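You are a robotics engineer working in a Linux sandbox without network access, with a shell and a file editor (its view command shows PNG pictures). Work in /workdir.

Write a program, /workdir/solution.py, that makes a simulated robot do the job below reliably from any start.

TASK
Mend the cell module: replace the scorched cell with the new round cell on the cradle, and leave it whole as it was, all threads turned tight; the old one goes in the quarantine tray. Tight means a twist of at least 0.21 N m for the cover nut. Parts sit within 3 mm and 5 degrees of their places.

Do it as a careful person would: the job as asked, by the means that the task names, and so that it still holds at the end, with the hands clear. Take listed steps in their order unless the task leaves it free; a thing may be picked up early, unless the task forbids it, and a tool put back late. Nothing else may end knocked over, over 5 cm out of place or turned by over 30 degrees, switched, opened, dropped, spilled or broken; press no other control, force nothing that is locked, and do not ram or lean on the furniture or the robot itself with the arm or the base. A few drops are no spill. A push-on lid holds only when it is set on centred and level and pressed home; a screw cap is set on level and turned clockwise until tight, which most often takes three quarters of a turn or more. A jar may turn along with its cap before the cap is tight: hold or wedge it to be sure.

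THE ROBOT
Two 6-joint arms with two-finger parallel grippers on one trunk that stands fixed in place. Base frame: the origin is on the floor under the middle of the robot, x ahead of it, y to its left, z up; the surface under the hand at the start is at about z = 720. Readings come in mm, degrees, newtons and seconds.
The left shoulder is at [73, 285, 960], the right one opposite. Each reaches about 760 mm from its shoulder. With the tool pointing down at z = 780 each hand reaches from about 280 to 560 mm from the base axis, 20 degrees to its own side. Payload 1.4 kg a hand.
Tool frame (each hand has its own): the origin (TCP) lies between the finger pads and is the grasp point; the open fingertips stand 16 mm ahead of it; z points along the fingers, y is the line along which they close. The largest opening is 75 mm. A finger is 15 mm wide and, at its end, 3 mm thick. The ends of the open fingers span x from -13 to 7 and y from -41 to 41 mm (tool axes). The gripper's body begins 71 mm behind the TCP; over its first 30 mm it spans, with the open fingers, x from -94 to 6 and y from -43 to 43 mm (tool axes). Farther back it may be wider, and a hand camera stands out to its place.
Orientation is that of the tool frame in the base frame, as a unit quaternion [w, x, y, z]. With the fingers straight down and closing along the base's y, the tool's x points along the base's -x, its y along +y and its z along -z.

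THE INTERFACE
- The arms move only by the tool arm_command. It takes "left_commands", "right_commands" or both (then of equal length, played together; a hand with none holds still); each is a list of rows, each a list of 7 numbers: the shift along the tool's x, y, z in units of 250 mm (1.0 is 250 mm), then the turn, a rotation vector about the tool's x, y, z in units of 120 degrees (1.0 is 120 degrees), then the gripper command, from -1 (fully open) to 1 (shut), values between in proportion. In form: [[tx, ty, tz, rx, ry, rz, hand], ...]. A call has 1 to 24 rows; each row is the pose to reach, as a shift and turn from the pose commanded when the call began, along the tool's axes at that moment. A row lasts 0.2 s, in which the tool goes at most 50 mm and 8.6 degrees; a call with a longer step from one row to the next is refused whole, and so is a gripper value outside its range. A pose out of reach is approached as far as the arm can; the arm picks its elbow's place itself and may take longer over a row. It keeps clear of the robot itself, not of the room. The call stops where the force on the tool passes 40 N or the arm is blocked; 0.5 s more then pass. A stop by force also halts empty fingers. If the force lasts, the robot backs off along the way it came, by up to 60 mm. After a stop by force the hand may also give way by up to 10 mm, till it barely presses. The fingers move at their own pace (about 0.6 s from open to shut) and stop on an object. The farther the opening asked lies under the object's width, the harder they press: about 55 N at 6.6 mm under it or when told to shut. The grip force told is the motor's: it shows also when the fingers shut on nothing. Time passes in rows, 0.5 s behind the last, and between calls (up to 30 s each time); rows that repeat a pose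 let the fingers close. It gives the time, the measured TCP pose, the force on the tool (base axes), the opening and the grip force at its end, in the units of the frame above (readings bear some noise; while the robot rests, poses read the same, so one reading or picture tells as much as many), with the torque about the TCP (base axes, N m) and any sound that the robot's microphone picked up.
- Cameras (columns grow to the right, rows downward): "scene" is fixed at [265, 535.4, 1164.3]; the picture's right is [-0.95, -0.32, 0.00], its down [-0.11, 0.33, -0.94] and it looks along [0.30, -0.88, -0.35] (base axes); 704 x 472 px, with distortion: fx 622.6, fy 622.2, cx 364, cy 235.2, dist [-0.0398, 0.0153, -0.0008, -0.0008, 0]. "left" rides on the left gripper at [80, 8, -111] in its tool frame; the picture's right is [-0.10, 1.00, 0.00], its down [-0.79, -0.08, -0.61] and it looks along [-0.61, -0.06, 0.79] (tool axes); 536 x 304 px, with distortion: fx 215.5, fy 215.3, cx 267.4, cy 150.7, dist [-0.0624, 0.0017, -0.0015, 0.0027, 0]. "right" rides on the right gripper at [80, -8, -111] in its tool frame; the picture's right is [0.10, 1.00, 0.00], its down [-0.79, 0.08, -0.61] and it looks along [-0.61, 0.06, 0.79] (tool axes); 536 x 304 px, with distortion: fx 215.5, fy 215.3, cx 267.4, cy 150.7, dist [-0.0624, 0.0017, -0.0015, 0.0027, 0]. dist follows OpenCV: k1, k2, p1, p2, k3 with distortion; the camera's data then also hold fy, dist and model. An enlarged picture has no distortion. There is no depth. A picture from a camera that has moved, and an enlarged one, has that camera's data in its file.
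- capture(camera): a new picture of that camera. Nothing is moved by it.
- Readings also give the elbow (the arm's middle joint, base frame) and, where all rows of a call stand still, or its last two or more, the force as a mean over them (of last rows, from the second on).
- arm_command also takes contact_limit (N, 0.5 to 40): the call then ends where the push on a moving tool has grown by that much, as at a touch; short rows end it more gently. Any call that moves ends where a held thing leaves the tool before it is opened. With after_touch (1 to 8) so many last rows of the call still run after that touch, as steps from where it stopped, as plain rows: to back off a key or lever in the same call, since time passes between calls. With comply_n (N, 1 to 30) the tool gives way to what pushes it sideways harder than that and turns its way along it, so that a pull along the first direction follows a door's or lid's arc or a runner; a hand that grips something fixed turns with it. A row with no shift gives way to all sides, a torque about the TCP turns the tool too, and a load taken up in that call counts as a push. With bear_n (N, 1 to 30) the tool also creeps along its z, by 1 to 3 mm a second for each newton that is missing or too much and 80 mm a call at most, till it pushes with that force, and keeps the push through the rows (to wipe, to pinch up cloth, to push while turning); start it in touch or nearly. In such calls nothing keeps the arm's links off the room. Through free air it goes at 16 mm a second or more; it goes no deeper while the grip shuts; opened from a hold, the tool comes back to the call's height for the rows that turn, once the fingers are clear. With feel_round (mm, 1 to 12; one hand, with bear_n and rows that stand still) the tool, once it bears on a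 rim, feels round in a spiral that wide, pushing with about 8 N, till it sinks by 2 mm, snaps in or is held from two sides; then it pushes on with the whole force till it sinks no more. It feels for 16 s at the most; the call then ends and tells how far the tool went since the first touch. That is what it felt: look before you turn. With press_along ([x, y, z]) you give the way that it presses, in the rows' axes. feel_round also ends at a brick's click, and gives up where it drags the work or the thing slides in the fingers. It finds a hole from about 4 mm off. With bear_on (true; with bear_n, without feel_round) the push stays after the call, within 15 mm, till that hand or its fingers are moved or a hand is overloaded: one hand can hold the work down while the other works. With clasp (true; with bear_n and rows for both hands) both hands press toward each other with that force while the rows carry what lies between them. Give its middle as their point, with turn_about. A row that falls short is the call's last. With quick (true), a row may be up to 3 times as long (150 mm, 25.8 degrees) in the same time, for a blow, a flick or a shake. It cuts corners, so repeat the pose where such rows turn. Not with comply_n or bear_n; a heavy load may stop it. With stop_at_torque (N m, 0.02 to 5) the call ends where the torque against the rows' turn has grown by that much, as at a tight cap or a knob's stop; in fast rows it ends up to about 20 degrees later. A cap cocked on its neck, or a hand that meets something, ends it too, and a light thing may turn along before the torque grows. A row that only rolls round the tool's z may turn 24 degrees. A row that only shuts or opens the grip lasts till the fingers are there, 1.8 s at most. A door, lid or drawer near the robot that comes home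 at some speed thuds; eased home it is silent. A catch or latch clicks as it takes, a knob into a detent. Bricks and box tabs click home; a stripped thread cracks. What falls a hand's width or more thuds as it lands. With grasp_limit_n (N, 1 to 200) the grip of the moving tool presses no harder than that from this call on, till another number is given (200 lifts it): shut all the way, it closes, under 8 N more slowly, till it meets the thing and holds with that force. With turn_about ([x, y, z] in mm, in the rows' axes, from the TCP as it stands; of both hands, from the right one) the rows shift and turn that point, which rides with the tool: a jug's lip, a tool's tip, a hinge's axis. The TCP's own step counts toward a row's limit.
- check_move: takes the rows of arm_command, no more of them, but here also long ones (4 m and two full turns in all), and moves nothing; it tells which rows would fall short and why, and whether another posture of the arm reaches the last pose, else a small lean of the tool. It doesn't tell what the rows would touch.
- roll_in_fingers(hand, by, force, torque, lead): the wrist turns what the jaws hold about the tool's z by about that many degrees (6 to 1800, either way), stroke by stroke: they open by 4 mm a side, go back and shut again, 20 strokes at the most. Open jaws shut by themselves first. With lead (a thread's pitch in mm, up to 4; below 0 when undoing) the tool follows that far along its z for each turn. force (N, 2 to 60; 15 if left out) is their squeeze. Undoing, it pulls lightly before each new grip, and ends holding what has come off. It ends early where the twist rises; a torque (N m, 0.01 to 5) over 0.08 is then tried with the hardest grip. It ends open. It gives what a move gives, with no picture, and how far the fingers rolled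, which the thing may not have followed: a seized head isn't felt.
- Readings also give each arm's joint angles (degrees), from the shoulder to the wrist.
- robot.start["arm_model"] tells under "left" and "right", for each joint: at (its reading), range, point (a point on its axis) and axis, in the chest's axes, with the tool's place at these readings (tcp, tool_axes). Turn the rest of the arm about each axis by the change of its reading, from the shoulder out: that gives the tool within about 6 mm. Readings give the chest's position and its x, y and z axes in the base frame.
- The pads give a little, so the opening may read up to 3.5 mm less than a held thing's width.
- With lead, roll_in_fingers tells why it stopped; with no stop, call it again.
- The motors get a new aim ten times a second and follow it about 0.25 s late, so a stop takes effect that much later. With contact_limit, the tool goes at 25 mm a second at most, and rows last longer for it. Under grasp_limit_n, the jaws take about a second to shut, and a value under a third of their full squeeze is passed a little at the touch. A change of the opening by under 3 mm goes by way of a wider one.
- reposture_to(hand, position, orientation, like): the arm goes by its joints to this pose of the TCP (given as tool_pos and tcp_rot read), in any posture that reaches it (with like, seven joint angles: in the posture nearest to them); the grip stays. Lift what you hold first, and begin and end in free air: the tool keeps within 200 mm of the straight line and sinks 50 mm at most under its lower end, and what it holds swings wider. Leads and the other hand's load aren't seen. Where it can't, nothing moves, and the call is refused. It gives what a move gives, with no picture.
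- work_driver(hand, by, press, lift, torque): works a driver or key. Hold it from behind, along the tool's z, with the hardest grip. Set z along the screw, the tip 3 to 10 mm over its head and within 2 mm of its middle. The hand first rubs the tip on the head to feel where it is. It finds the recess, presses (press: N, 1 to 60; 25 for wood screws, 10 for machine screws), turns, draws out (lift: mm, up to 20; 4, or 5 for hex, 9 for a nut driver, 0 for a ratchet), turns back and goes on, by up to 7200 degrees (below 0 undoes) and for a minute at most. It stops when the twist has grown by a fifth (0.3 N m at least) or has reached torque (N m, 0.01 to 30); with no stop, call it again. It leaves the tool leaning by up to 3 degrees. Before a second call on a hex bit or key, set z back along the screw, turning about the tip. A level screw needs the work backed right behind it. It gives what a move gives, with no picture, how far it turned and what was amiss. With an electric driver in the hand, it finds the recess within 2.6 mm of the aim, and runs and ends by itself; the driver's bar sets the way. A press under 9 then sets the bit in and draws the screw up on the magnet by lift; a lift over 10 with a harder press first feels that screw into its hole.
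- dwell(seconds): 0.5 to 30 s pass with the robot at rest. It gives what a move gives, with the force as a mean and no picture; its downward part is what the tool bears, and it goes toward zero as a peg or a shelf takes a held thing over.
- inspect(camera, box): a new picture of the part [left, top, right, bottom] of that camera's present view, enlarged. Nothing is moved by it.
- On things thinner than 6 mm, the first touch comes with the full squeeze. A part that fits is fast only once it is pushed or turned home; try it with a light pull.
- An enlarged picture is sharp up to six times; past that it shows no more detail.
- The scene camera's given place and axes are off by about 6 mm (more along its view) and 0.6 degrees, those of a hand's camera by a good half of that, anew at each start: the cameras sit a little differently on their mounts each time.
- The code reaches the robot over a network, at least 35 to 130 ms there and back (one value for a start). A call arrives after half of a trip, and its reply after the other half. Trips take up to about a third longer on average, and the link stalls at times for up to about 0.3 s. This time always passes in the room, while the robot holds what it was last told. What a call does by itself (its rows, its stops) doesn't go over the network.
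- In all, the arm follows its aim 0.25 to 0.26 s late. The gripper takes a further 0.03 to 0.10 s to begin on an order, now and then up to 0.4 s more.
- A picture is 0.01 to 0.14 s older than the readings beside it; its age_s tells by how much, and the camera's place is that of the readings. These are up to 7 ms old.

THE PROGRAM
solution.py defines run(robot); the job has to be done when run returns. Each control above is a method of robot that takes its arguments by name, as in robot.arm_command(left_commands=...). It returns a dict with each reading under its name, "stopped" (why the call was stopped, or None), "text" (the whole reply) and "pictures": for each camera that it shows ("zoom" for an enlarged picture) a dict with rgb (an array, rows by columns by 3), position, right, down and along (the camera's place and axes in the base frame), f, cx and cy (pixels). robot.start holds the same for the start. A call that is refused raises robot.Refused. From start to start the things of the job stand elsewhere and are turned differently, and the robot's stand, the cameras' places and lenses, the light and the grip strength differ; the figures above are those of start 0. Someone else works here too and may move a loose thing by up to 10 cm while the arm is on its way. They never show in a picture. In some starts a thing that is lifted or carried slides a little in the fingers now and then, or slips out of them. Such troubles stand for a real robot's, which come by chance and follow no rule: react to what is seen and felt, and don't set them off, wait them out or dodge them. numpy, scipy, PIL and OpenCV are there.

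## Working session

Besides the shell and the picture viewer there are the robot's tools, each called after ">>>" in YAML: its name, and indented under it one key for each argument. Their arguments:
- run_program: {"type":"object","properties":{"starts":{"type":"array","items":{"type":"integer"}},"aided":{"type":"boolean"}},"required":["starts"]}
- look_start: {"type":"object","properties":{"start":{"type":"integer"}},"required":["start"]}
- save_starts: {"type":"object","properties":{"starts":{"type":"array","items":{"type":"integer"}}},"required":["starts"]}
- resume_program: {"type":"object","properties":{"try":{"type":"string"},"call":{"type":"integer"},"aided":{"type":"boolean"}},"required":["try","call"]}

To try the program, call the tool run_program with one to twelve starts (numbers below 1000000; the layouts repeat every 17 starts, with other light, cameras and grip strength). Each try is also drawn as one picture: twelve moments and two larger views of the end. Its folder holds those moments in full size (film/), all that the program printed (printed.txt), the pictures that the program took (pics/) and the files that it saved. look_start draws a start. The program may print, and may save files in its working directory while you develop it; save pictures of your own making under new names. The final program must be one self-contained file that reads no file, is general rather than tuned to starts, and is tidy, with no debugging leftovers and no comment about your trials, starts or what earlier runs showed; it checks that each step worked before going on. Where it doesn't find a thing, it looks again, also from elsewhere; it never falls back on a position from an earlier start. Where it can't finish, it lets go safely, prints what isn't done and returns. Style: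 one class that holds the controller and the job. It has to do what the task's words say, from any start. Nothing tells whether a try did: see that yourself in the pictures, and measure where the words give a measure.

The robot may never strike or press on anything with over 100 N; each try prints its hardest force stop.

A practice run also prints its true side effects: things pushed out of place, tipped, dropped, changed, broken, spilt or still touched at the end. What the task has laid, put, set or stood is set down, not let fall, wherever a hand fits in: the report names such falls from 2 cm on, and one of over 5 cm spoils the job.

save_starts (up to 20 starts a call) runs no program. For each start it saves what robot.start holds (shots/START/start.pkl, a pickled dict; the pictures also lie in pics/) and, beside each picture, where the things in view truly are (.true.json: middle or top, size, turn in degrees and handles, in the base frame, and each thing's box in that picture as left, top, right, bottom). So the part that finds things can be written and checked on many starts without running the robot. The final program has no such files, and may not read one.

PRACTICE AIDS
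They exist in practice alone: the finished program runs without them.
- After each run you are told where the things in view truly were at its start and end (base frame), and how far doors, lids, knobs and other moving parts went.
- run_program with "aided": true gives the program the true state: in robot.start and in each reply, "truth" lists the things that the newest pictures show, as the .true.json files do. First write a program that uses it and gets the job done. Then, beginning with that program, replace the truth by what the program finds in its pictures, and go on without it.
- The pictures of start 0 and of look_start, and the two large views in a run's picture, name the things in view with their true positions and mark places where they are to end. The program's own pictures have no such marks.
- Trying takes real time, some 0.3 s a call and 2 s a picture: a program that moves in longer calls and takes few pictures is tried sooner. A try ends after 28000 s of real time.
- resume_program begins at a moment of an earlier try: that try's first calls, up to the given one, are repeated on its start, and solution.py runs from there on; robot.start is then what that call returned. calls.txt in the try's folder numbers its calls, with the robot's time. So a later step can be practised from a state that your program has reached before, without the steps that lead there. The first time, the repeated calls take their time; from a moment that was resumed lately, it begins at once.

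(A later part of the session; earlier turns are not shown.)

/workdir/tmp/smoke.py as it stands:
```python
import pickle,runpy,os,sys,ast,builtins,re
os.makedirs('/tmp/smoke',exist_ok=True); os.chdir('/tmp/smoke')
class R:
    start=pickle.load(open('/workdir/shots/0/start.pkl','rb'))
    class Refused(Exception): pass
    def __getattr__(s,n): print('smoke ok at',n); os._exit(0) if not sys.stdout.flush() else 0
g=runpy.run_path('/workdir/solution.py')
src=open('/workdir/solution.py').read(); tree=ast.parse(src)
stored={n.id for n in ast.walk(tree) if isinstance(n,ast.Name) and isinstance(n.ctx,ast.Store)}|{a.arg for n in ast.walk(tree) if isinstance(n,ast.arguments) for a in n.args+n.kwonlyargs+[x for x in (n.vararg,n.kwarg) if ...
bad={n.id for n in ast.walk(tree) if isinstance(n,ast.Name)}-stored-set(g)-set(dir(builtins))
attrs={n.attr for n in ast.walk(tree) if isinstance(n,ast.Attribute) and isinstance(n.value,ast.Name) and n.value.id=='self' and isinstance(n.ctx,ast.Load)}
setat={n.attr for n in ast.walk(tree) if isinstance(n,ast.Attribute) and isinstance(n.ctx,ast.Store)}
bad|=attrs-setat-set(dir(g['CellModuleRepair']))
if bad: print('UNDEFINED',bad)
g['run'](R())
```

```bash
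cd /workdir && ls && wc -l src/*.py && ls runs | tail -20 && ls runs/044_start41 && cat build.sh && cat tmp/dev.py
```

```text
__pycache__
build.sh
m.png
old
pics
runs
shots
solution.py
src
start0
tmp
    11 src/00_head.py
    82 src/10_geom.py
   135 src/20_shapes.py
    61 src/30_parts.py
   147 src/40_kin.py
   178 src/50_vision.py
   138 src/52_find.py
    89 src/54_kinds.py
   176 src/60_control.py
   158 src/62_plan.py
   260 src/64_map.py
    69 src/66_choose.py
   147 src/70_handle.py
    65 src/72_line.py
   185 src/75_nuts.py
   213 src/80_job.py
     4 src/99_run.py
  2118 total
041_start22
041_start26
041_start27
041_start28
041_start29
041_start30
042_start31
042_start32
042_start33
042_start34
042_start35
042_start36
042_start38
042_start40
042_start41
042_start42
042_start49
042_start50
043_start41
044_start41
all0.png
all1.png
all2.png
all3.png
all4.png
calls.txt
film
film.png
log.txt
pics
printed.txt
s7b.pkl
sends.pkl
solution.py
v457_lid.jpg
v471_held.jpg
view0.png
view1.png
view2.png
view3.png
view4.png
views.pkl
#!/bin/bash
# ./build.sh [experiment file]: with an argument adds dev helpers
cd /workdir
if [ -n "$1" ]; then cat $(ls src/*.py | grep -v 99_) tmp/dev.py $1 > solution.py; else cat src/*.py > solution.py; fi
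python3 -m py_compile solution.py
python3 tmp/smoke.py


import pickle, time
np.set_printoptions(precision=2,suppress=True,linewidth=170)
def draw(view,fits,name=None,k=1):
    im=cv2.resize(np.clip(view.rgb*170/np.percentile(view.rgb,95),0,255).astype('u1')[:,:,::-1],None,fx=k,fy=k,interpolation=cv2.INTER_CUBIC)
    for fit in (fits if isinstance(fits,list) else [fits]):
      if fit is not None and fit.count:
        for u,h in zip(project(view,carry(inv(view.pose)@fit.pose,fit.points)),fit.hits):
            cv2.circle(im,tuple(int(round(a)) for a in (u+.5)*k-.5),1 if k>1 else 0,(0,255,0) if h else (0,0,255),-1)
    if name: cv2.imwrite(name,im)
    return im
def tr(T,*names):
    for t in T or []:
        if any(n in t['name'] for n in names): print('   T',t['name'],t.get('centre'),t.get('yaw'),t.get('tilt'))
def truth_things(T):
    out={}
    for t in T or []:
        if 'centre' in t: out.setdefault(t['name'],[]).append(t)
    return out
def save_state(j,name='state.pkl'):
    d={k:v for k,v in vars(j).items() if k not in('robot','fit_result','last')}
    def cv(o):
        if isinstance(o,SimpleNamespace): return ('NS',{k:cv(v) for k,v in vars(o).items() if k not in('rgb','fits')})
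        if isinstance(o,(Box,Drum,Shape)): return ('NT',type(o).__name__,[cv(v) for v in o])
        if isinstance(o,list): return ('L',[cv(v) for v in o])
        if isinstance(o,tuple): return ('T',[cv(v) for v in o])
        if isinstance(o,dict): return ('D',{k:cv(v) for k,v in o.items()})
        return ('V',o)
    pickle.dump(cv(d),open(name,'wb'))
def load_state(robot,name):
    def cv(o):
        t=o[0]
        if t=='NS': return SimpleNamespace(**{k:cv(v) for k,v in o[1].items()})
        if t=='NT': return globals()[o[1]](*[cv(v) for v in o[2]])
        if t=='L': return [cv(v) for v in o[1]]
        if t=='T': return tuple(cv(v) for v in o[1])
        if t=='D': return {k:cv(v) for k,v in o[1].items()}
        return o[1]
    j=CellModuleRepair.__new__(CellModuleRepair); j.drag={}; vars(j).update(cv(pickle.load(open(name,'rb')))); j.robot=robot
    return j
def say(j,arm,tag,M=None):
    T=j.tool(arm); P=T if M is None else inv(M)@T
    print(tag,'p',P[:3,3].round(1),'yaw %.1f'%heading(-P[:3,0]),'z',P[:2,2].round(3),'F',arm.force.round(1),'M',arm.moment,'gap',arm.gap,arm.squeeze)
def brief(r): print('   >',' | '.join(l for l in r['text'].split('\n') if not l.startswith(('left_','right_','chest','time_s','truth')))[:600])
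def quick_cal(j,arm,M,n=7):
    j.find_mount(arm)
    pts=carry(M,[(x,y,z) for x in np.linspace(-110,110,9) for y in (-27,27) for z in (104,)])
    C=j.viewpoints(arm,pts,1500)
    w=np.array([3,1.5,1,1,1.5,.6]); ch=[C[0]]
    while len(ch)<n: ch.append(C[np.argmax(np.min([np.linalg.norm((C-c)*w,axis=1) for c in ch],0))])
    while ch:
        k=int(np.argmin([np.linalg.norm((c-arm.joints)*w) for c in ch])); q=ch.pop(k)
        j.travel(arm,q); v=j.snap(arm,carry(M,corners(WHOLE)),20 if len(arm.sightings)<3 else 6)
        G=[g if g[:3,0]@M[:3,0]>0 else g@spin(Z*180) for g in lid_guesses(v,824,M[:2,3],190)]
        fits=[fit_edges(v,WHOLE,g,(5,5,8,4,4,3),4,pivot=(0,0,104)) for g in G]
        if not fits: print('none'); continue
        f=max(fits,key=lambda f:f.count)
        if f.support>.7:
            arm.sightings.append((v,inv(v.pose)@f.pose,np.array([.4,.4,.4,.12,.1,.1])))
            M=j.calibrate(M); j.things['module'].pose=M
    print('cal',arm.terms,j.fit_result.cost)
    return M
VIEWS=[]
def keep(v,tag,**k):
    d=dict(vars(v)); d['rgb']=np.round(v.rgb).astype('u1'); VIEWS.append((tag,d,k)); pickle.dump(VIEWS,open('views.pkl','wb')); return v

import traceback, functools, os, re
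LOGF=open('log.txt','w',buffering=1)
ST=SimpleNamespace(calls=0,truth={},depth=0,pics=0,j=None,texts={})
_print=print
def L(*a): _print('%d %.0fs'%(ST.calls,ST.j.now if hasattr(ST.j,'now') else 0),' '*ST.depth,*a,file=LOGF)
def fmt(v):
    if isinstance(v,np.ndarray) and v.shape==(4,4): return '<%.1f %.1f %.1f h%.1f z(%.2f %.2f)>'%(*v[:3,3],heading(v[:3,0]),*v[:2,2])
    if isinstance(v,Grasp): return 'G(%.0f w%.0f)'%(np.degrees(np.arctan2(v.pose[0,2],v.pose[2,2])),v.width)
    if isinstance(v,SimpleNamespace):
        if hasattr(v,'side'): return v.name[0].upper()
        if hasattr(v,'legs'): return 'plan %s %s %s final %s legs %d'%(fmt(v.arm),fmt(v.grasp),fmt(v.end),v.final,len(v.legs))
        if hasattr(v,'rise'): return 'w(%s %.0f %.0f..%.0f r%.2f)'%(fmt(v.arm),between(v.grasp.pose[:3,2],-Z),getattr(v,'low',0),getattr(v,'high',0),v.rise)
        if hasattr(v,'support'): return 'fit(%.2f %d %s)'%(v.support,v.count,fmt(v.pose))
        return 'ns'
    if isinstance(v,(float,np.floating)): return '%.1f'%v
    if isinstance(v,tuple): return '('+' '.join(fmt(x) for x in v if not(isinstance(x,np.ndarray) and x.ndim==1))+')'
    if isinstance(v,list) : return '[%d]'%len(v)
    if callable(v): return ''
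    return str(v)[:40]
def wrap_method(name,after=None,enter=False):
    f=getattr(CellModuleRepair,name)
    @functools.wraps(f)
    def g(self,*a,**k):
        ST.j=self
        if enter: L(name+'>',*map(fmt,a)); ST.depth+=1
        c=ST.calls
        try: r=f(self,*a,**k)
        finally: ST.depth-=enter
        x=after(self,r,*a,**k) if after else ''
        if x is not None and (not enter or r is not None or x): L(name,*([] if enter else [fmt(v) for v in a if not(isinstance(v,np.ndarray))]),'=',fmt(r),x,'(%d)'%(ST.calls-c))
        return r
    setattr(CellModuleRepair,name,g)
_call=CellModuleRepair.call
def call(self,control,**k):
    ST.calls+=1; ST.j=self
    try: r=_call(self,control,**k)
    except self.robot.Refused as e: ST.calls-=1; L('REFUSED',control,e); raise
    self.now=r.get('time_s',getattr(self,'now',0))
    if r.get('truth'): ST.truth=truth_things(r['truth'])
    for n in ('module base','quarantine tray','cradle','leaflet'):
        for t in ST.truth.get(n,[]):
            v=np.r_[t['centre'],t['yaw'],t['tilt']]; old=ST.__dict__.setdefault('was',{}).setdefault(n,v)
            if np.abs(v-old).max()>2.5: L('MOVED',n,old,'->',v); ST.was[n]=v
    if r.get('stopped'): L('STOPPED',r['stopped'])
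    for l in r['text'].split('\n'):
        if l and not l.startswith(('left_','right_','chest','time_s','truth')) and 'allow a turn' not in l and 'of its own' not in l:
            key=re.sub(r'[-0-9.]+','#',l)[:70]; n=ST.texts[key]=ST.texts.get(key,0)+1
            if l!='taken' and (n<3 or any(w in l for w in ('sound','heard','thud','click','crack','commanded','short'))): L('TEXT',l[:300])
    return r
CellModuleRepair.call=call
_fit=fit_edges
def fit_edges(view,*a,**k):
    f=_fit(view,*a,**k); view.__dict__.setdefault('fits',[]).append(f); ST.view=view; return f
def shot(j,tag):
    v=ST.view; f=max(v.fits,key=lambda f:f.count*f.support); v.fits=[]
    draw(v,f,'v%03d_%s.jpg'%(ST.calls,tag.replace(' ','_'))); del v.fits
    keep(v,'%d %s'%(ST.calls,tag),pose=f.pose); return '[%.2f %d]'%(f.support,f.count)
def keep(v,tag,**k):
    d=dict(vars(v)); d['rgb']=np.round(v.rgb).astype('u1')
    with open('views.pkl','ab') as f: pickle.dump([(tag,d,k)],f)
    return v
TN={'module':'module base','lid':'module cover','tray':'quarantine tray','new cell':'round cell','old cell':'scorched cell','left nut':'cover nut','right nut':'cover nut'}
def true_of(name,p):
    T=ST.truth.get(TN[name])
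    if not T: return ''
    t=min(T,key=lambda t:norm(np.array(t['centre'])-p)); return 'T%s y%s t%s'%(t['centre'],t['yaw'],t['tilt'])
wrap_method('examine',lambda j,r,arm,name,*a:shot(j,name)+' '+true_of(name,carry(j.things[name].pose,kind_of(name).middle)))
def _held(j,r,arm):
    G=arm.held.grasp; p=carry(j.tool(arm)@G,kind_of(arm.held.name).middle)
    return shot(j,'held')+' mid%s ax%s gap %.1f model%s %s'%(carry(G,kind_of(arm.held.name).middle).round(1),G[:3,2].round(2),arm.gap,p.round(1),true_of(arm.held.name,p))
wrap_method('check_hold',_held)
wrap_method('settle',lambda j,r,arm,pose,point=(0,0,0),**k:'err%s %s'%((carry(j.tool(arm),point)-carry(pose,point)).round(1),angles(j.tool(arm)[:3,:3]@pose[:3,:3].T).round(1)))
wrap_method('lower',lambda j,r,arm,pose,*a:'err%s F%s'%(((j.tool(arm)@arm.held.grasp)[:3,3]-pose[:3,3]).round(1),arm.force))
wrap_method('close',lambda j,r,arm,*a:'gap %.1f %.0f'%(arm.gap,arm.squeeze))
for n in ('plan','strokes','comes_off','find_mount'): wrap_method(n)
def _sw(j,r,work,*a,**k):
    P=j.tool(work.arm)@inv(work.grasp.pose); t=ST.truth.get('module base',[{}])[0]
    n=min(ST.truth.get('cover nut',[{'centre':[0,0,0],'yaw':0}]),key=lambda t:norm(np.array(t['centre'])-work.foot))
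    return 'err%s J3 %.0f F%s Mz %.2f M%s y%s N%s y%s'%((P[:3,3]-work.foot-Z*work.rise).round(1),work.arm.joints[2],work.arm.force.round(0),work.arm.moment[2],t.get('centre'),t.get('yaw'),n['centre'],n['yaw'])
wrap_method('sweep',_sw); wrap_method('measure',lambda j,r,v,name,*a:'' if traceback.extract_stack()[-3].name=='confirm' else None)
wrap_method('confirm',lambda j,r,arm,name,m:shot(j,'place')+' '+j.things[name].place+fmt(j.where(name)))
wrap_method('follow',lambda j,r,arm,*a,**k:'%s F%s'%(fmt(j.tool(arm)@arm.held.grasp),arm.force.round(0)) if traceback.extract_stack()[-3].name=='ease_down' else None)
wrap_method('slide',lambda j,r,arm,pose,*a,**k:'err%s F%s'%((j.tool(arm)[:3,3]-pose[:3,3]).round(1),arm.force.round(0)) if traceback.extract_stack()[-4].name=='comes_off' else None)
for n in ('take','hover','set_down','release','search','mate','line_up','put_aside','map_table','recover','start_nut','tighten','look_over_module'): wrap_method(n,enter=True)
def _cmp(j,r,arm,viewer):
    v=ST.view; n=len(v.fits)//2; best=lambda fs:max(fs,key=lambda f:f.count*f.support); a,b=best(v.fits[:n]),best(v.fits[n:]); del v.fits
    name=arm.held.name; P=j.tool(arm)@arm.held.grasp; M=j.things['module'].pose; ft=foot_of(name,P)
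    draw(v,[a,b],'v%03d_cmp.jpg'%ST.calls); keep(v,'%d cmp'%ST.calls,name=name,part=P,module=M,tool=j.tool(arm),gap=arm.gap,worker=arm.name,base=a.pose,held=b.pose)
    ray=carry(inv(M),v.pose[:3,3])-carry(inv(M)@P,ft); S=inv(a.pose)@b.pose; B=inv(M)@P
    return 'eye%s base[%.2f %d] part[%.2f %d] seen%s believed%s rot%s'%(ray.round(0),a.support,a.count,b.support,b.count,carry(S,ft).round(1),carry(B,ft).round(1),angles(S[:3,:3]@B[:3,:3].T).round(1))
def _quiet(f):
    return lambda j,r,*a,**k:f(j,r,*a,**k)
wrap_method('compare',_cmp); wrap_method('ease_down'); wrap_method('anchor')
TRIES=3
def print(*a): _print(*a); ST.j and L('PRINT',*a)
def stages(robot,state=None,last=99):
    if state:
        j=load_state(robot,state); ST.calls=j.calls; first=j.stage
    else: j=CellModuleRepair(robot); first=0
    ST.j=j
    for k,(what,step) in enumerate(j.steps()):
        if first<=k<=last:
            j.stage=k; j.calls=ST.calls; save_state(j,'s%d.pkl'%k); L('=====',k,what)
            try: ok=j.persist(what,step,TRIES)
            except Exception as e: L(traceback.format_exc()); ok=False; print(repr(e))
            if not ok: print('FAILED stage',k,'from call',j.calls,'at',ST.calls); return None
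    if k<=last: j.withdraw()
    j.stage=min(k,last)+1; j.calls=ST.calls; save_state(j,'s%d.pkl'%j.stage); print('done to',j.stage,'call',ST.calls,'t',j.now); return j
_send=CellModuleRepair.send
def send(self,arm,aims,opening=None,**k):
    d=dict(arm=arm.name,before=arm.joints.copy(),aim0=arm.aim.copy(),aims=np.array(aims),held=arm.held and arm.held.name,gap=arm.gap,k=k,by=[f.name for f in traceback.extract_stack()[-6:-1] if f.name!='g'],lag=arm.lag.copy())
    r=_send(self,arm,aims,opening,**k); d.update(after=arm.joints.copy(),call=ST.calls,F=arm.force,M=arm.moment,gap1=arm.gap,t=self.now)
    with open('sends.pkl','ab') as f: pickle.dump(d,f)
    return r
CellModuleRepair.send=send
```

```bash
cd /workdir && cat src/00_head.py src/10_geom.py src/20_shapes.py src/30_parts.py src/54_kinds.py
```

```text
"""Replace the scorched cell of the cell module with the new one from the cradle."""
from collections import namedtuple
from types import SimpleNamespace

import cv2
import numpy as np
from scipy.optimize import least_squares
from scipy.spatial.transform import Rotation

X, Y, Z = np.eye(3)
Trouble = RuntimeError


# ---------------------------------------------------------------- rigid motions (mm, degrees)

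def turn(vector):
    """Rotation matrix of a rotation vector in degrees."""
    return cv2.Rodrigues(np.radians(np.asarray(vector, float)))[0]


def angles(rotation):
    """Rotation vector in degrees of a rotation matrix."""
    return np.degrees(Rotation.from_matrix(rotation).as_rotvec())


def frame(rotation=None, place=(0, 0, 0)):
    pose = np.eye(4)
    if rotation is not None:
        pose[:3, :3] = rotation
    pose[:3, 3] = place
    return pose


def shift(x=0.0, y=0.0, z=0.0):
    return frame(None, (x, y, z))


def spin(vector):
    return frame(turn(vector))


def twist(six):
    """Pose from a shift and a rotation vector."""
    return frame(turn(six[3:]), six[:3])


def untwist(pose):
    return np.r_[pose[:3, 3], angles(pose[:3, :3])]


def inv(pose):
    return np.linalg.inv(pose)


def carry(pose, points):
    """Points moved by a pose, or by each of a stack of poses."""
    place = pose[..., :3, 3]
    moved = np.asarray(points, float) @ np.swapaxes(pose[..., :3, :3], -1, -2)
    return moved + (place[..., None, :] if moved.ndim > place.ndim else place)


def blend(first, second, share):
    """The pose that lies a share of the way from one pose to another."""
    rotation = first[:3, :3] @ turn(share * angles(first[:3, :3].T @ second[:3, :3]))
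    return frame(rotation, first[:3, 3] + share * (second[:3, 3] - first[:3, 3]))


def apart(first, second):
    """Distance and angle between two poses."""
    six = untwist(inv(first) @ second)
    return norm(six[:3]), norm(six[3:])


def unit(vector):
    vector = np.asarray(vector, float)
    return vector / np.maximum(np.linalg.norm(vector, axis=-1, keepdims=True), 1e-9)


def norm(vector):
    return float(np.linalg.norm(vector))


def heading(vector):
    return float(np.degrees(np.arctan2(vector[1], vector[0])))


def wrap(degrees):
    return (degrees + 180.0) % 360.0 - 180.0


def between(first, second):
    """Angle between two directions."""
    return float(np.degrees(np.arccos(np.clip(unit(first) @ unit(second), -1, 1))))


# ---------------------------------------------------------------- shapes and their edges

# How the inner side of an edge differs in colour from its outer side.
LIGHT = np.array([1.0, 1.0, 1.0]) / 3
DARK = -LIGHT
RED = np.array([0.7, -0.7, 0.0])
GREEN = np.array([-0.6, 0.9, -0.3])
YELLOW = np.array([0.5, 0.3, -0.8])
ANY = np.zeros(3)

# Solids without a colour hide and obstruct, but their outline is not looked for.
Box = namedtuple("Box", "low high colour", defaults=[None])
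Drum = namedtuple("Drum", "x y radius bottom top colour ends", defaults=[None, (True, True)])
# A mark is a set of edge samples on a surface, with the way that the surface faces.
Shape = namedtuple("Shape", "solids marks", defaults=[()])


def join(*shapes):
    return Shape([solid for shape in shapes for solid in shape.solids],
                 [mark for shape in shapes for mark in shape.marks])


def edge_rows(points, tangents, inward, colour):
    """Edge samples: place, direction, the way to the inner side and its colour."""
    return np.hstack([np.broadcast_to(part, points.shape) for part in (points, tangents, inward, colour)])


def line_rows(start, end, inward, colour, pitch=4.0):
    start, end = np.asarray(start, float), np.asarray(end, float)
    count = max(1, int(norm(end - start) / pitch))
    share = (np.arange(count)[:, None] + 0.5) / count
    return edge_rows(start + share * (end - start), unit(end - start), inward, colour)


def ring(centre, radius, pitch=2.0):
    """Points, outward directions and tangents of a level circle."""
    angle = np.linspace(0, 2 * np.pi, max(16, int(2 * np.pi * radius / pitch)), endpoint=False)
    out = np.c_[np.cos(angle), np.sin(angle), 0 * angle]
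    return np.asarray(centre, float) + radius * out, out, np.cross(Z, out)


def disc_mark(centre, radius, colour, facing=Z):
    points, out, along = ring(centre, radius, 1.5)
    return edge_rows(points, along, -out, colour), facing


def band_mark(centre, radius, colour_above):
    points, out, along = ring(centre, radius)
    return edge_rows(points, along, Z, colour_above), out


def box_outline(box, eye):
    rows, ends = [], np.array([box.low, box.high], float)
    seen = np.array([eye < ends[0], eye > ends[1]])
    for side, axis in np.argwhere(seen):
        for end, other in np.argwhere(~seen):
            if other != axis:
                line = ends.copy()
                line[:, axis], line[:, other] = ends[side, axis], ends[end, other]
                rows.append(line_rows(*line, np.eye(3)[other] * (1 - 2 * end), box.colour))
    return rows


def drum_outline(drum, eye):
    rows, axis = [], np.array([drum.x, drum.y, 0.0])
    toward = (eye - axis) * (1, 1, 0)
    if norm(toward) > drum.radius:
        for sign in (1, -1):
            out = turn(Z * sign * np.degrees(np.arccos(drum.radius / norm(toward)))) @ unit(toward)
            foot = axis + drum.radius * out
            rows.append(line_rows(foot + Z * drum.bottom, foot + Z * drum.top, -out, drum.colour, 2.0))
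    for wanted, height, up in zip(drum.ends, (drum.bottom, drum.top), (-1, 1)):
        if wanted:
            points, out, along = ring(axis + Z * height, drum.radius)
            wall_seen = ((eye - points) * out).sum(1) > 0
            if up * (eye[2] - height) > 0:
                rows.append(edge_rows(points, along, -out, drum.colour)[~wall_seen])
            else:
                rows.append(edge_rows(points, along, -up * Z, drum.colour)[wall_seen])
    return rows


def hidden(shape, eye, points, margin):
    """Which points the shape, grown by the margin, hides from the eye."""
    way = points - eye
    way[np.abs(way) < 1e-9] = 1e-9
    result = np.zeros(points.shape[:-1], bool)
    for solid in shape.solids:
        if isinstance(solid, Box):
            first = (np.subtract(solid.low, margin) - eye) / way
            second = (np.add(solid.high, margin) - eye) / way
            near, far = np.minimum(first, second).max(-1), np.maximum(first, second).min(-1)
        else:
            start = eye[:2] - (solid.x, solid.y)
            square = (way[..., :2] ** 2).sum(-1)
            middle = -(way[..., :2] @ start) / square
            half = np.sqrt(np.maximum(middle ** 2 - (start @ start - (solid.radius + margin) ** 2) / square, 0))
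            first, second = ((height - eye[2]) / way[..., 2] for height in (solid.bottom - margin, solid.top + margin))
            near = np.maximum(middle - half, np.minimum(first, second))
            far = np.minimum(middle + half, np.maximum(first, second))
        result |= (near < far) & (far > 0) & (near < 1)
    return result


def distance(shape, points):
    """Distance of points from the shape, below zero inside it."""
    result = np.full(points.shape[:-1], np.inf)
    for solid in shape.solids:
        if isinstance(solid, Box):
            outside = np.maximum(solid.low - points, points - solid.high)
        else:
            outside = np.stack([np.hypot(points[..., 0] - solid.x, points[..., 1] - solid.y) - solid.radius,
                                np.maximum(solid.bottom - points[..., 2], points[..., 2] - solid.top)], -1)
        result = np.minimum(result, np.linalg.norm(np.maximum(outside, 0), axis=-1) + np.minimum(outside.max(-1), 0))
    return result


def edges(shape, eye):
    """The edge samples of the shape that the eye sees."""
    rows = [part for solid in shape.solids if solid.colour is not None
            for part in (box_outline if isinstance(solid, Box) else drum_outline)(solid, eye)]
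    rows += [part[(unit(eye - part[:, :3]) * facing).sum(1) > 0.2] for part, facing in shape.marks]
    rows = np.vstack(rows + [np.zeros((0, 12))])
    return rows[~hidden(shape, eye, rows[:, :3] + unit(eye - rows[:, :3]) * 1.5, -0.2)]


def corners(shape):
    """Corners of boxes round the shape's solids."""
    spans = [(solid.low, solid.high) if isinstance(solid, Box) else
             ((solid.x - solid.radius, solid.y - solid.radius, solid.bottom),
              (solid.x + solid.radius, solid.y + solid.radius, solid.top)) for solid in shape.solids]
    return np.array([(x, y, z) for span in spans for x in np.array(span)[:, 0] for y in np.array(span)[:, 1]
                     for z in np.array(span)[:, 2]], float)


# ---------------------------------------------------------------- the parts

TABLE = 720.0
TRUNK = Shape([Box((-200, -400, 0), (165, 400, 900))])

# The module's parts share one frame: its origin lies on the table under the middle, x runs along the row of cells.
STUDS = (-94.0, 94.0)
POCKETS = (-56.25, -18.75, 18.75, 56.25)
POCKET_FLOOR, POCKET_RIM, LID_BOTTOM, LID_TOP, STUD_TOP = 10.0, 26.0, 72.0, 104.0, 112.0
BASE = Shape([Box((-110, -27, POCKET_FLOOR), (110, 27, POCKET_RIM), LIGHT), Box((-110, -36, 2), (110, 36, POCKET_FLOOR), DARK)]
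             + [Drum(x, 0, 3, POCKET_RIM, STUD_TOP) for x in STUDS])
SLOT_PITCH = 10.0
SLOTS = [(line_rows(start, end, inward, DARK, 8), Z) for x in np.arange(-6, 7) * SLOT_PITCH for side in (1, -1)
         for start, end, inward in (((x + 1.6 * side, -17, 104.2), (x + 1.6 * side, 17, 104.2), -side * X),
                                    ((x - 1, 18 * side, 104.2), (x + 1, 18 * side, 104.2), -side * Y))]
# The lid is the cover on the comb, with the links between them; they are handled as one.
COVER = Shape([Box((-110, -27, 84), (110, 27, LID_TOP), LIGHT)], SLOTS)
COMB = Shape([Box((-110, -27, LID_BOTTOM), (110, 27, 84), DARK)])
LID = join(COVER, COMB)

# A nut's origin is the middle of its foot.
NUT_HEIGHT, PITCH, THREAD = 18.0, 1.0, 6.0
TIGHT = 0.21
NUT = Shape([Drum(0, 0, 13.65, 5, NUT_HEIGHT, ANY), Drum(0, 0, 9, 0, 5)], [disc_mark((0, 0, NUT_HEIGHT), 3.6, DARK)])

# A cell's origin is its middle, z points to its red end.
CELL = Shape([Drum(0, 0, 15.9, -33.8, 33.8, ANY)],
             [band_mark((0, 0, 13), 16, RED), band_mark((0, 0, -17), 16, LIGHT),
              disc_mark((0, 0, -35), 8.5, ANY, -Z), disc_mark((0, 0, 35), 6.5, ANY)])
CRADLE_AXIS = 21.0
CRADLE = Shape([Box((-30, -26, 0), (30, 26, 5))]
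               + [Box((x - 4, y - 5, 5), (x + 4, y + 5, 12.5)) for x in (-22, 22) for y in (-18, 18)])

TRAY_FLOOR = 4.0
TRAY_OUTLINE = Shape([Box((-65, -50, 0), (65, 50, 35), YELLOW)])
TRAY = Shape([Box((-65, -50, 0), (65, 50, TRAY_FLOOR))] + [Box((x - 2, -50, 0), (x + 2, 50, 35)) for x in (-63, 63)]
             + [Box((-65, y - 2, 0), (65, y + 2, 35)) for y in (-48, 48)])

# The instruction board's origin is the middle of its lower edge; z runs up its face, which leans back.
BOARD_LEAN = 29.0
BOARD_FACE = Shape([Box((-210, 0, 0), (210, 2, 297), LIGHT)])
BOARD = Shape([Box((-213, -3, -60), (213, 120, 300))])


def cell_in_pocket(x, red_up):
    """The part of a seated cell that stands out of its pocket."""
    return Shape([Drum(x, 0, 15.9, POCKET_RIM, 78.8, ANY, (False, True))],
                 [disc_mark((x, 0, 80), 6.5 if red_up else 8.5, ANY)])


def pocket_rim(x):
    return Shape([], [disc_mark((x, 0, POCKET_RIM), 16.75, DARK)])


def nut_on_stud(x, rise=0.0):
    return Shape([Drum(x, 0, 13.65, LID_TOP + rise + 5, LID_TOP + rise + NUT_HEIGHT)])


WHOLE = join(BASE, LID, *(cell_in_pocket(x, True) for x in POCKETS), *map(nut_on_stud, STUDS))


# ---------------------------------------------------------------- what is handled, and how

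# look is the shape whose edges are fitted; spread is the doubt of a guess.
Kind = namedtuple("Kind", "look body middle spread weight balls", defaults=[0.0, ()])
# pose is the tool's in the part's axes; the fingers come with this opening and close on this width.
Grasp = namedtuple("Grasp", "pose width opening cost", defaults=[0.0])
KINDS = {"module": Kind(None, None, (0, 0, 80), (5, 5, 6, 2, 2, 3)),
         "tray": Kind(TRAY_OUTLINE, TRAY, (0, 0, 20), (12, 12, 6, 1, 1, 10)),
         "lid": Kind(LID, LID, (0, 0, 90), (5, 5, 6, 2, 2, 3), 3.6,
                     [(x, y, 88, 16) for x in np.linspace(-96, 96, 9) for y in (-13, 13)]),
         "nut": Kind(NUT, NUT, (0, 0, 11), (5, 5, 3, 0.7, 0.7, 0.01), 0.1, [(0, 0, 11, 14), (0, 0, 7, 7)]),
         "cell": Kind(CELL, CELL, (0, 0, 0), (6, 6, 6, 2, 2, 0.01), 1.2, [(0, 0, z, 17) for z in (-20, 0, 20)])}
NUTS = dict(zip(("left nut", "right nut"), STUDS))
PAINT = {"old cell": "brown", "new cell": "green"}
SPINS = np.array([spin(Z * angle) for angle in range(0, 360, 10)])


def kind_of(name):
    return KINDS[name.split()[-1]]


def spins_of(name):
    """The turns about its own axis that leave a part as it was."""
    return SPINS[:1] if name == "lid" else SPINS


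def foot_of(name, pose):
    """The middle of the lower end of a part that stands in this pose, in its own axes."""
    return Z * (LID_BOTTOM if name == "lid" else -35 * np.sign(pose[2, 2]) if name in PAINT else 0)


def pinch(height, slant, depth=8.0):
    """The tool's pose in a part's axes: it grips the z axis at this height, its own z turned away from it by slant."""
    return shift(z=height) @ spin(Y * slant) @ shift(2.5, 0, -depth)


def from_above(tips, lean):
    """A pinch from above that leans the camera down and has the fingertips at this height."""
    return pinch(tips + 8.3 * np.cos(np.radians(lean)) + 8.1 * abs(np.sin(np.radians(lean))), 180 - lean)


def nut_grasp(lean):
    return Grasp(from_above(6.5, lean), 27.3, 42.0)


def nut_grasps():
    return [nut_grasp(lean) for lean in (5, 20, 35, 50)]


def cell_grasps():
    """Grasps over either end, slanted ones on the side, and the one from end to end."""
    grasps = [Grasp(spin(X * quarter) @ pinch(0, 0), 70.0, OPENING, 10.0) for quarter in (90, -90)]
    for end, way in ((0, -1), (180, 1)):
        for slant in (-30, -20, -10, 0, 10, 20, 30):
            grasps.append(Grasp(pinch(way * 23 * np.cos(np.radians(slant)), end + slant), 32.0, 46.0, abs(slant) / 5))
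        for slant in (-62, -55, -48, -40, 40, 48, 55, 62, 75, 90, 105):
            grasps += [Grasp(pinch(way * share * np.cos(np.radians(slant)), end + slant, 10), 32.0, 44.0, 6.0) for share in (5, 18)]
    return grasps


def lid_grasps():
    """Grasps that take cover and comb together."""
    return [Grasp(spin(Z * half) @ from_above(LID_BOTTOM + 2.5, lean), 54.0, OPENING, abs(lean) / 4)
            for half in (0, 180) for lean in range(-15, 31, 5)]


def resting(name, pose, height):
    """The pose of a part at rest that is nearest to a measured one, its middle at this height."""
    middle = np.array(kind_of(name).middle, float)
    place = np.r_[carry(pose, middle)[:2], height]
    if name in PAINT:
        return standing(place, pose[2, 2] > 0) if abs(pose[2, 2]) > 0.7 else lying(place, heading(pose[:3, 2]))
    return frame(turn(Z * (0 if name in NUTS else heading(pose[:3, 0]))), place - middle)


def lookouts(arm):
    """High poses from which the hand's camera sees the table; the arm waits in the last one."""
    return [solve(arm, pointing_down((x, y * arm.side, z), yaw * arm.side, lean)) for x, y, z, yaw, lean in
            ((380, 110, 1020, 0, 24), (330, 200, 990, -15, 0), (340, 420, 1000, 12, 6), (310, 380, 1020, -12, 24))]


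def spread_out(points, count, first=0):
    """Indices of so many points that lie far from each other."""
    chosen = [first]
    while len(chosen) < min(count, len(points)):
        chosen.append(int(np.linalg.norm(points[:, None] - points[chosen], axis=2).min(1).argmax()))
    return chosen
```

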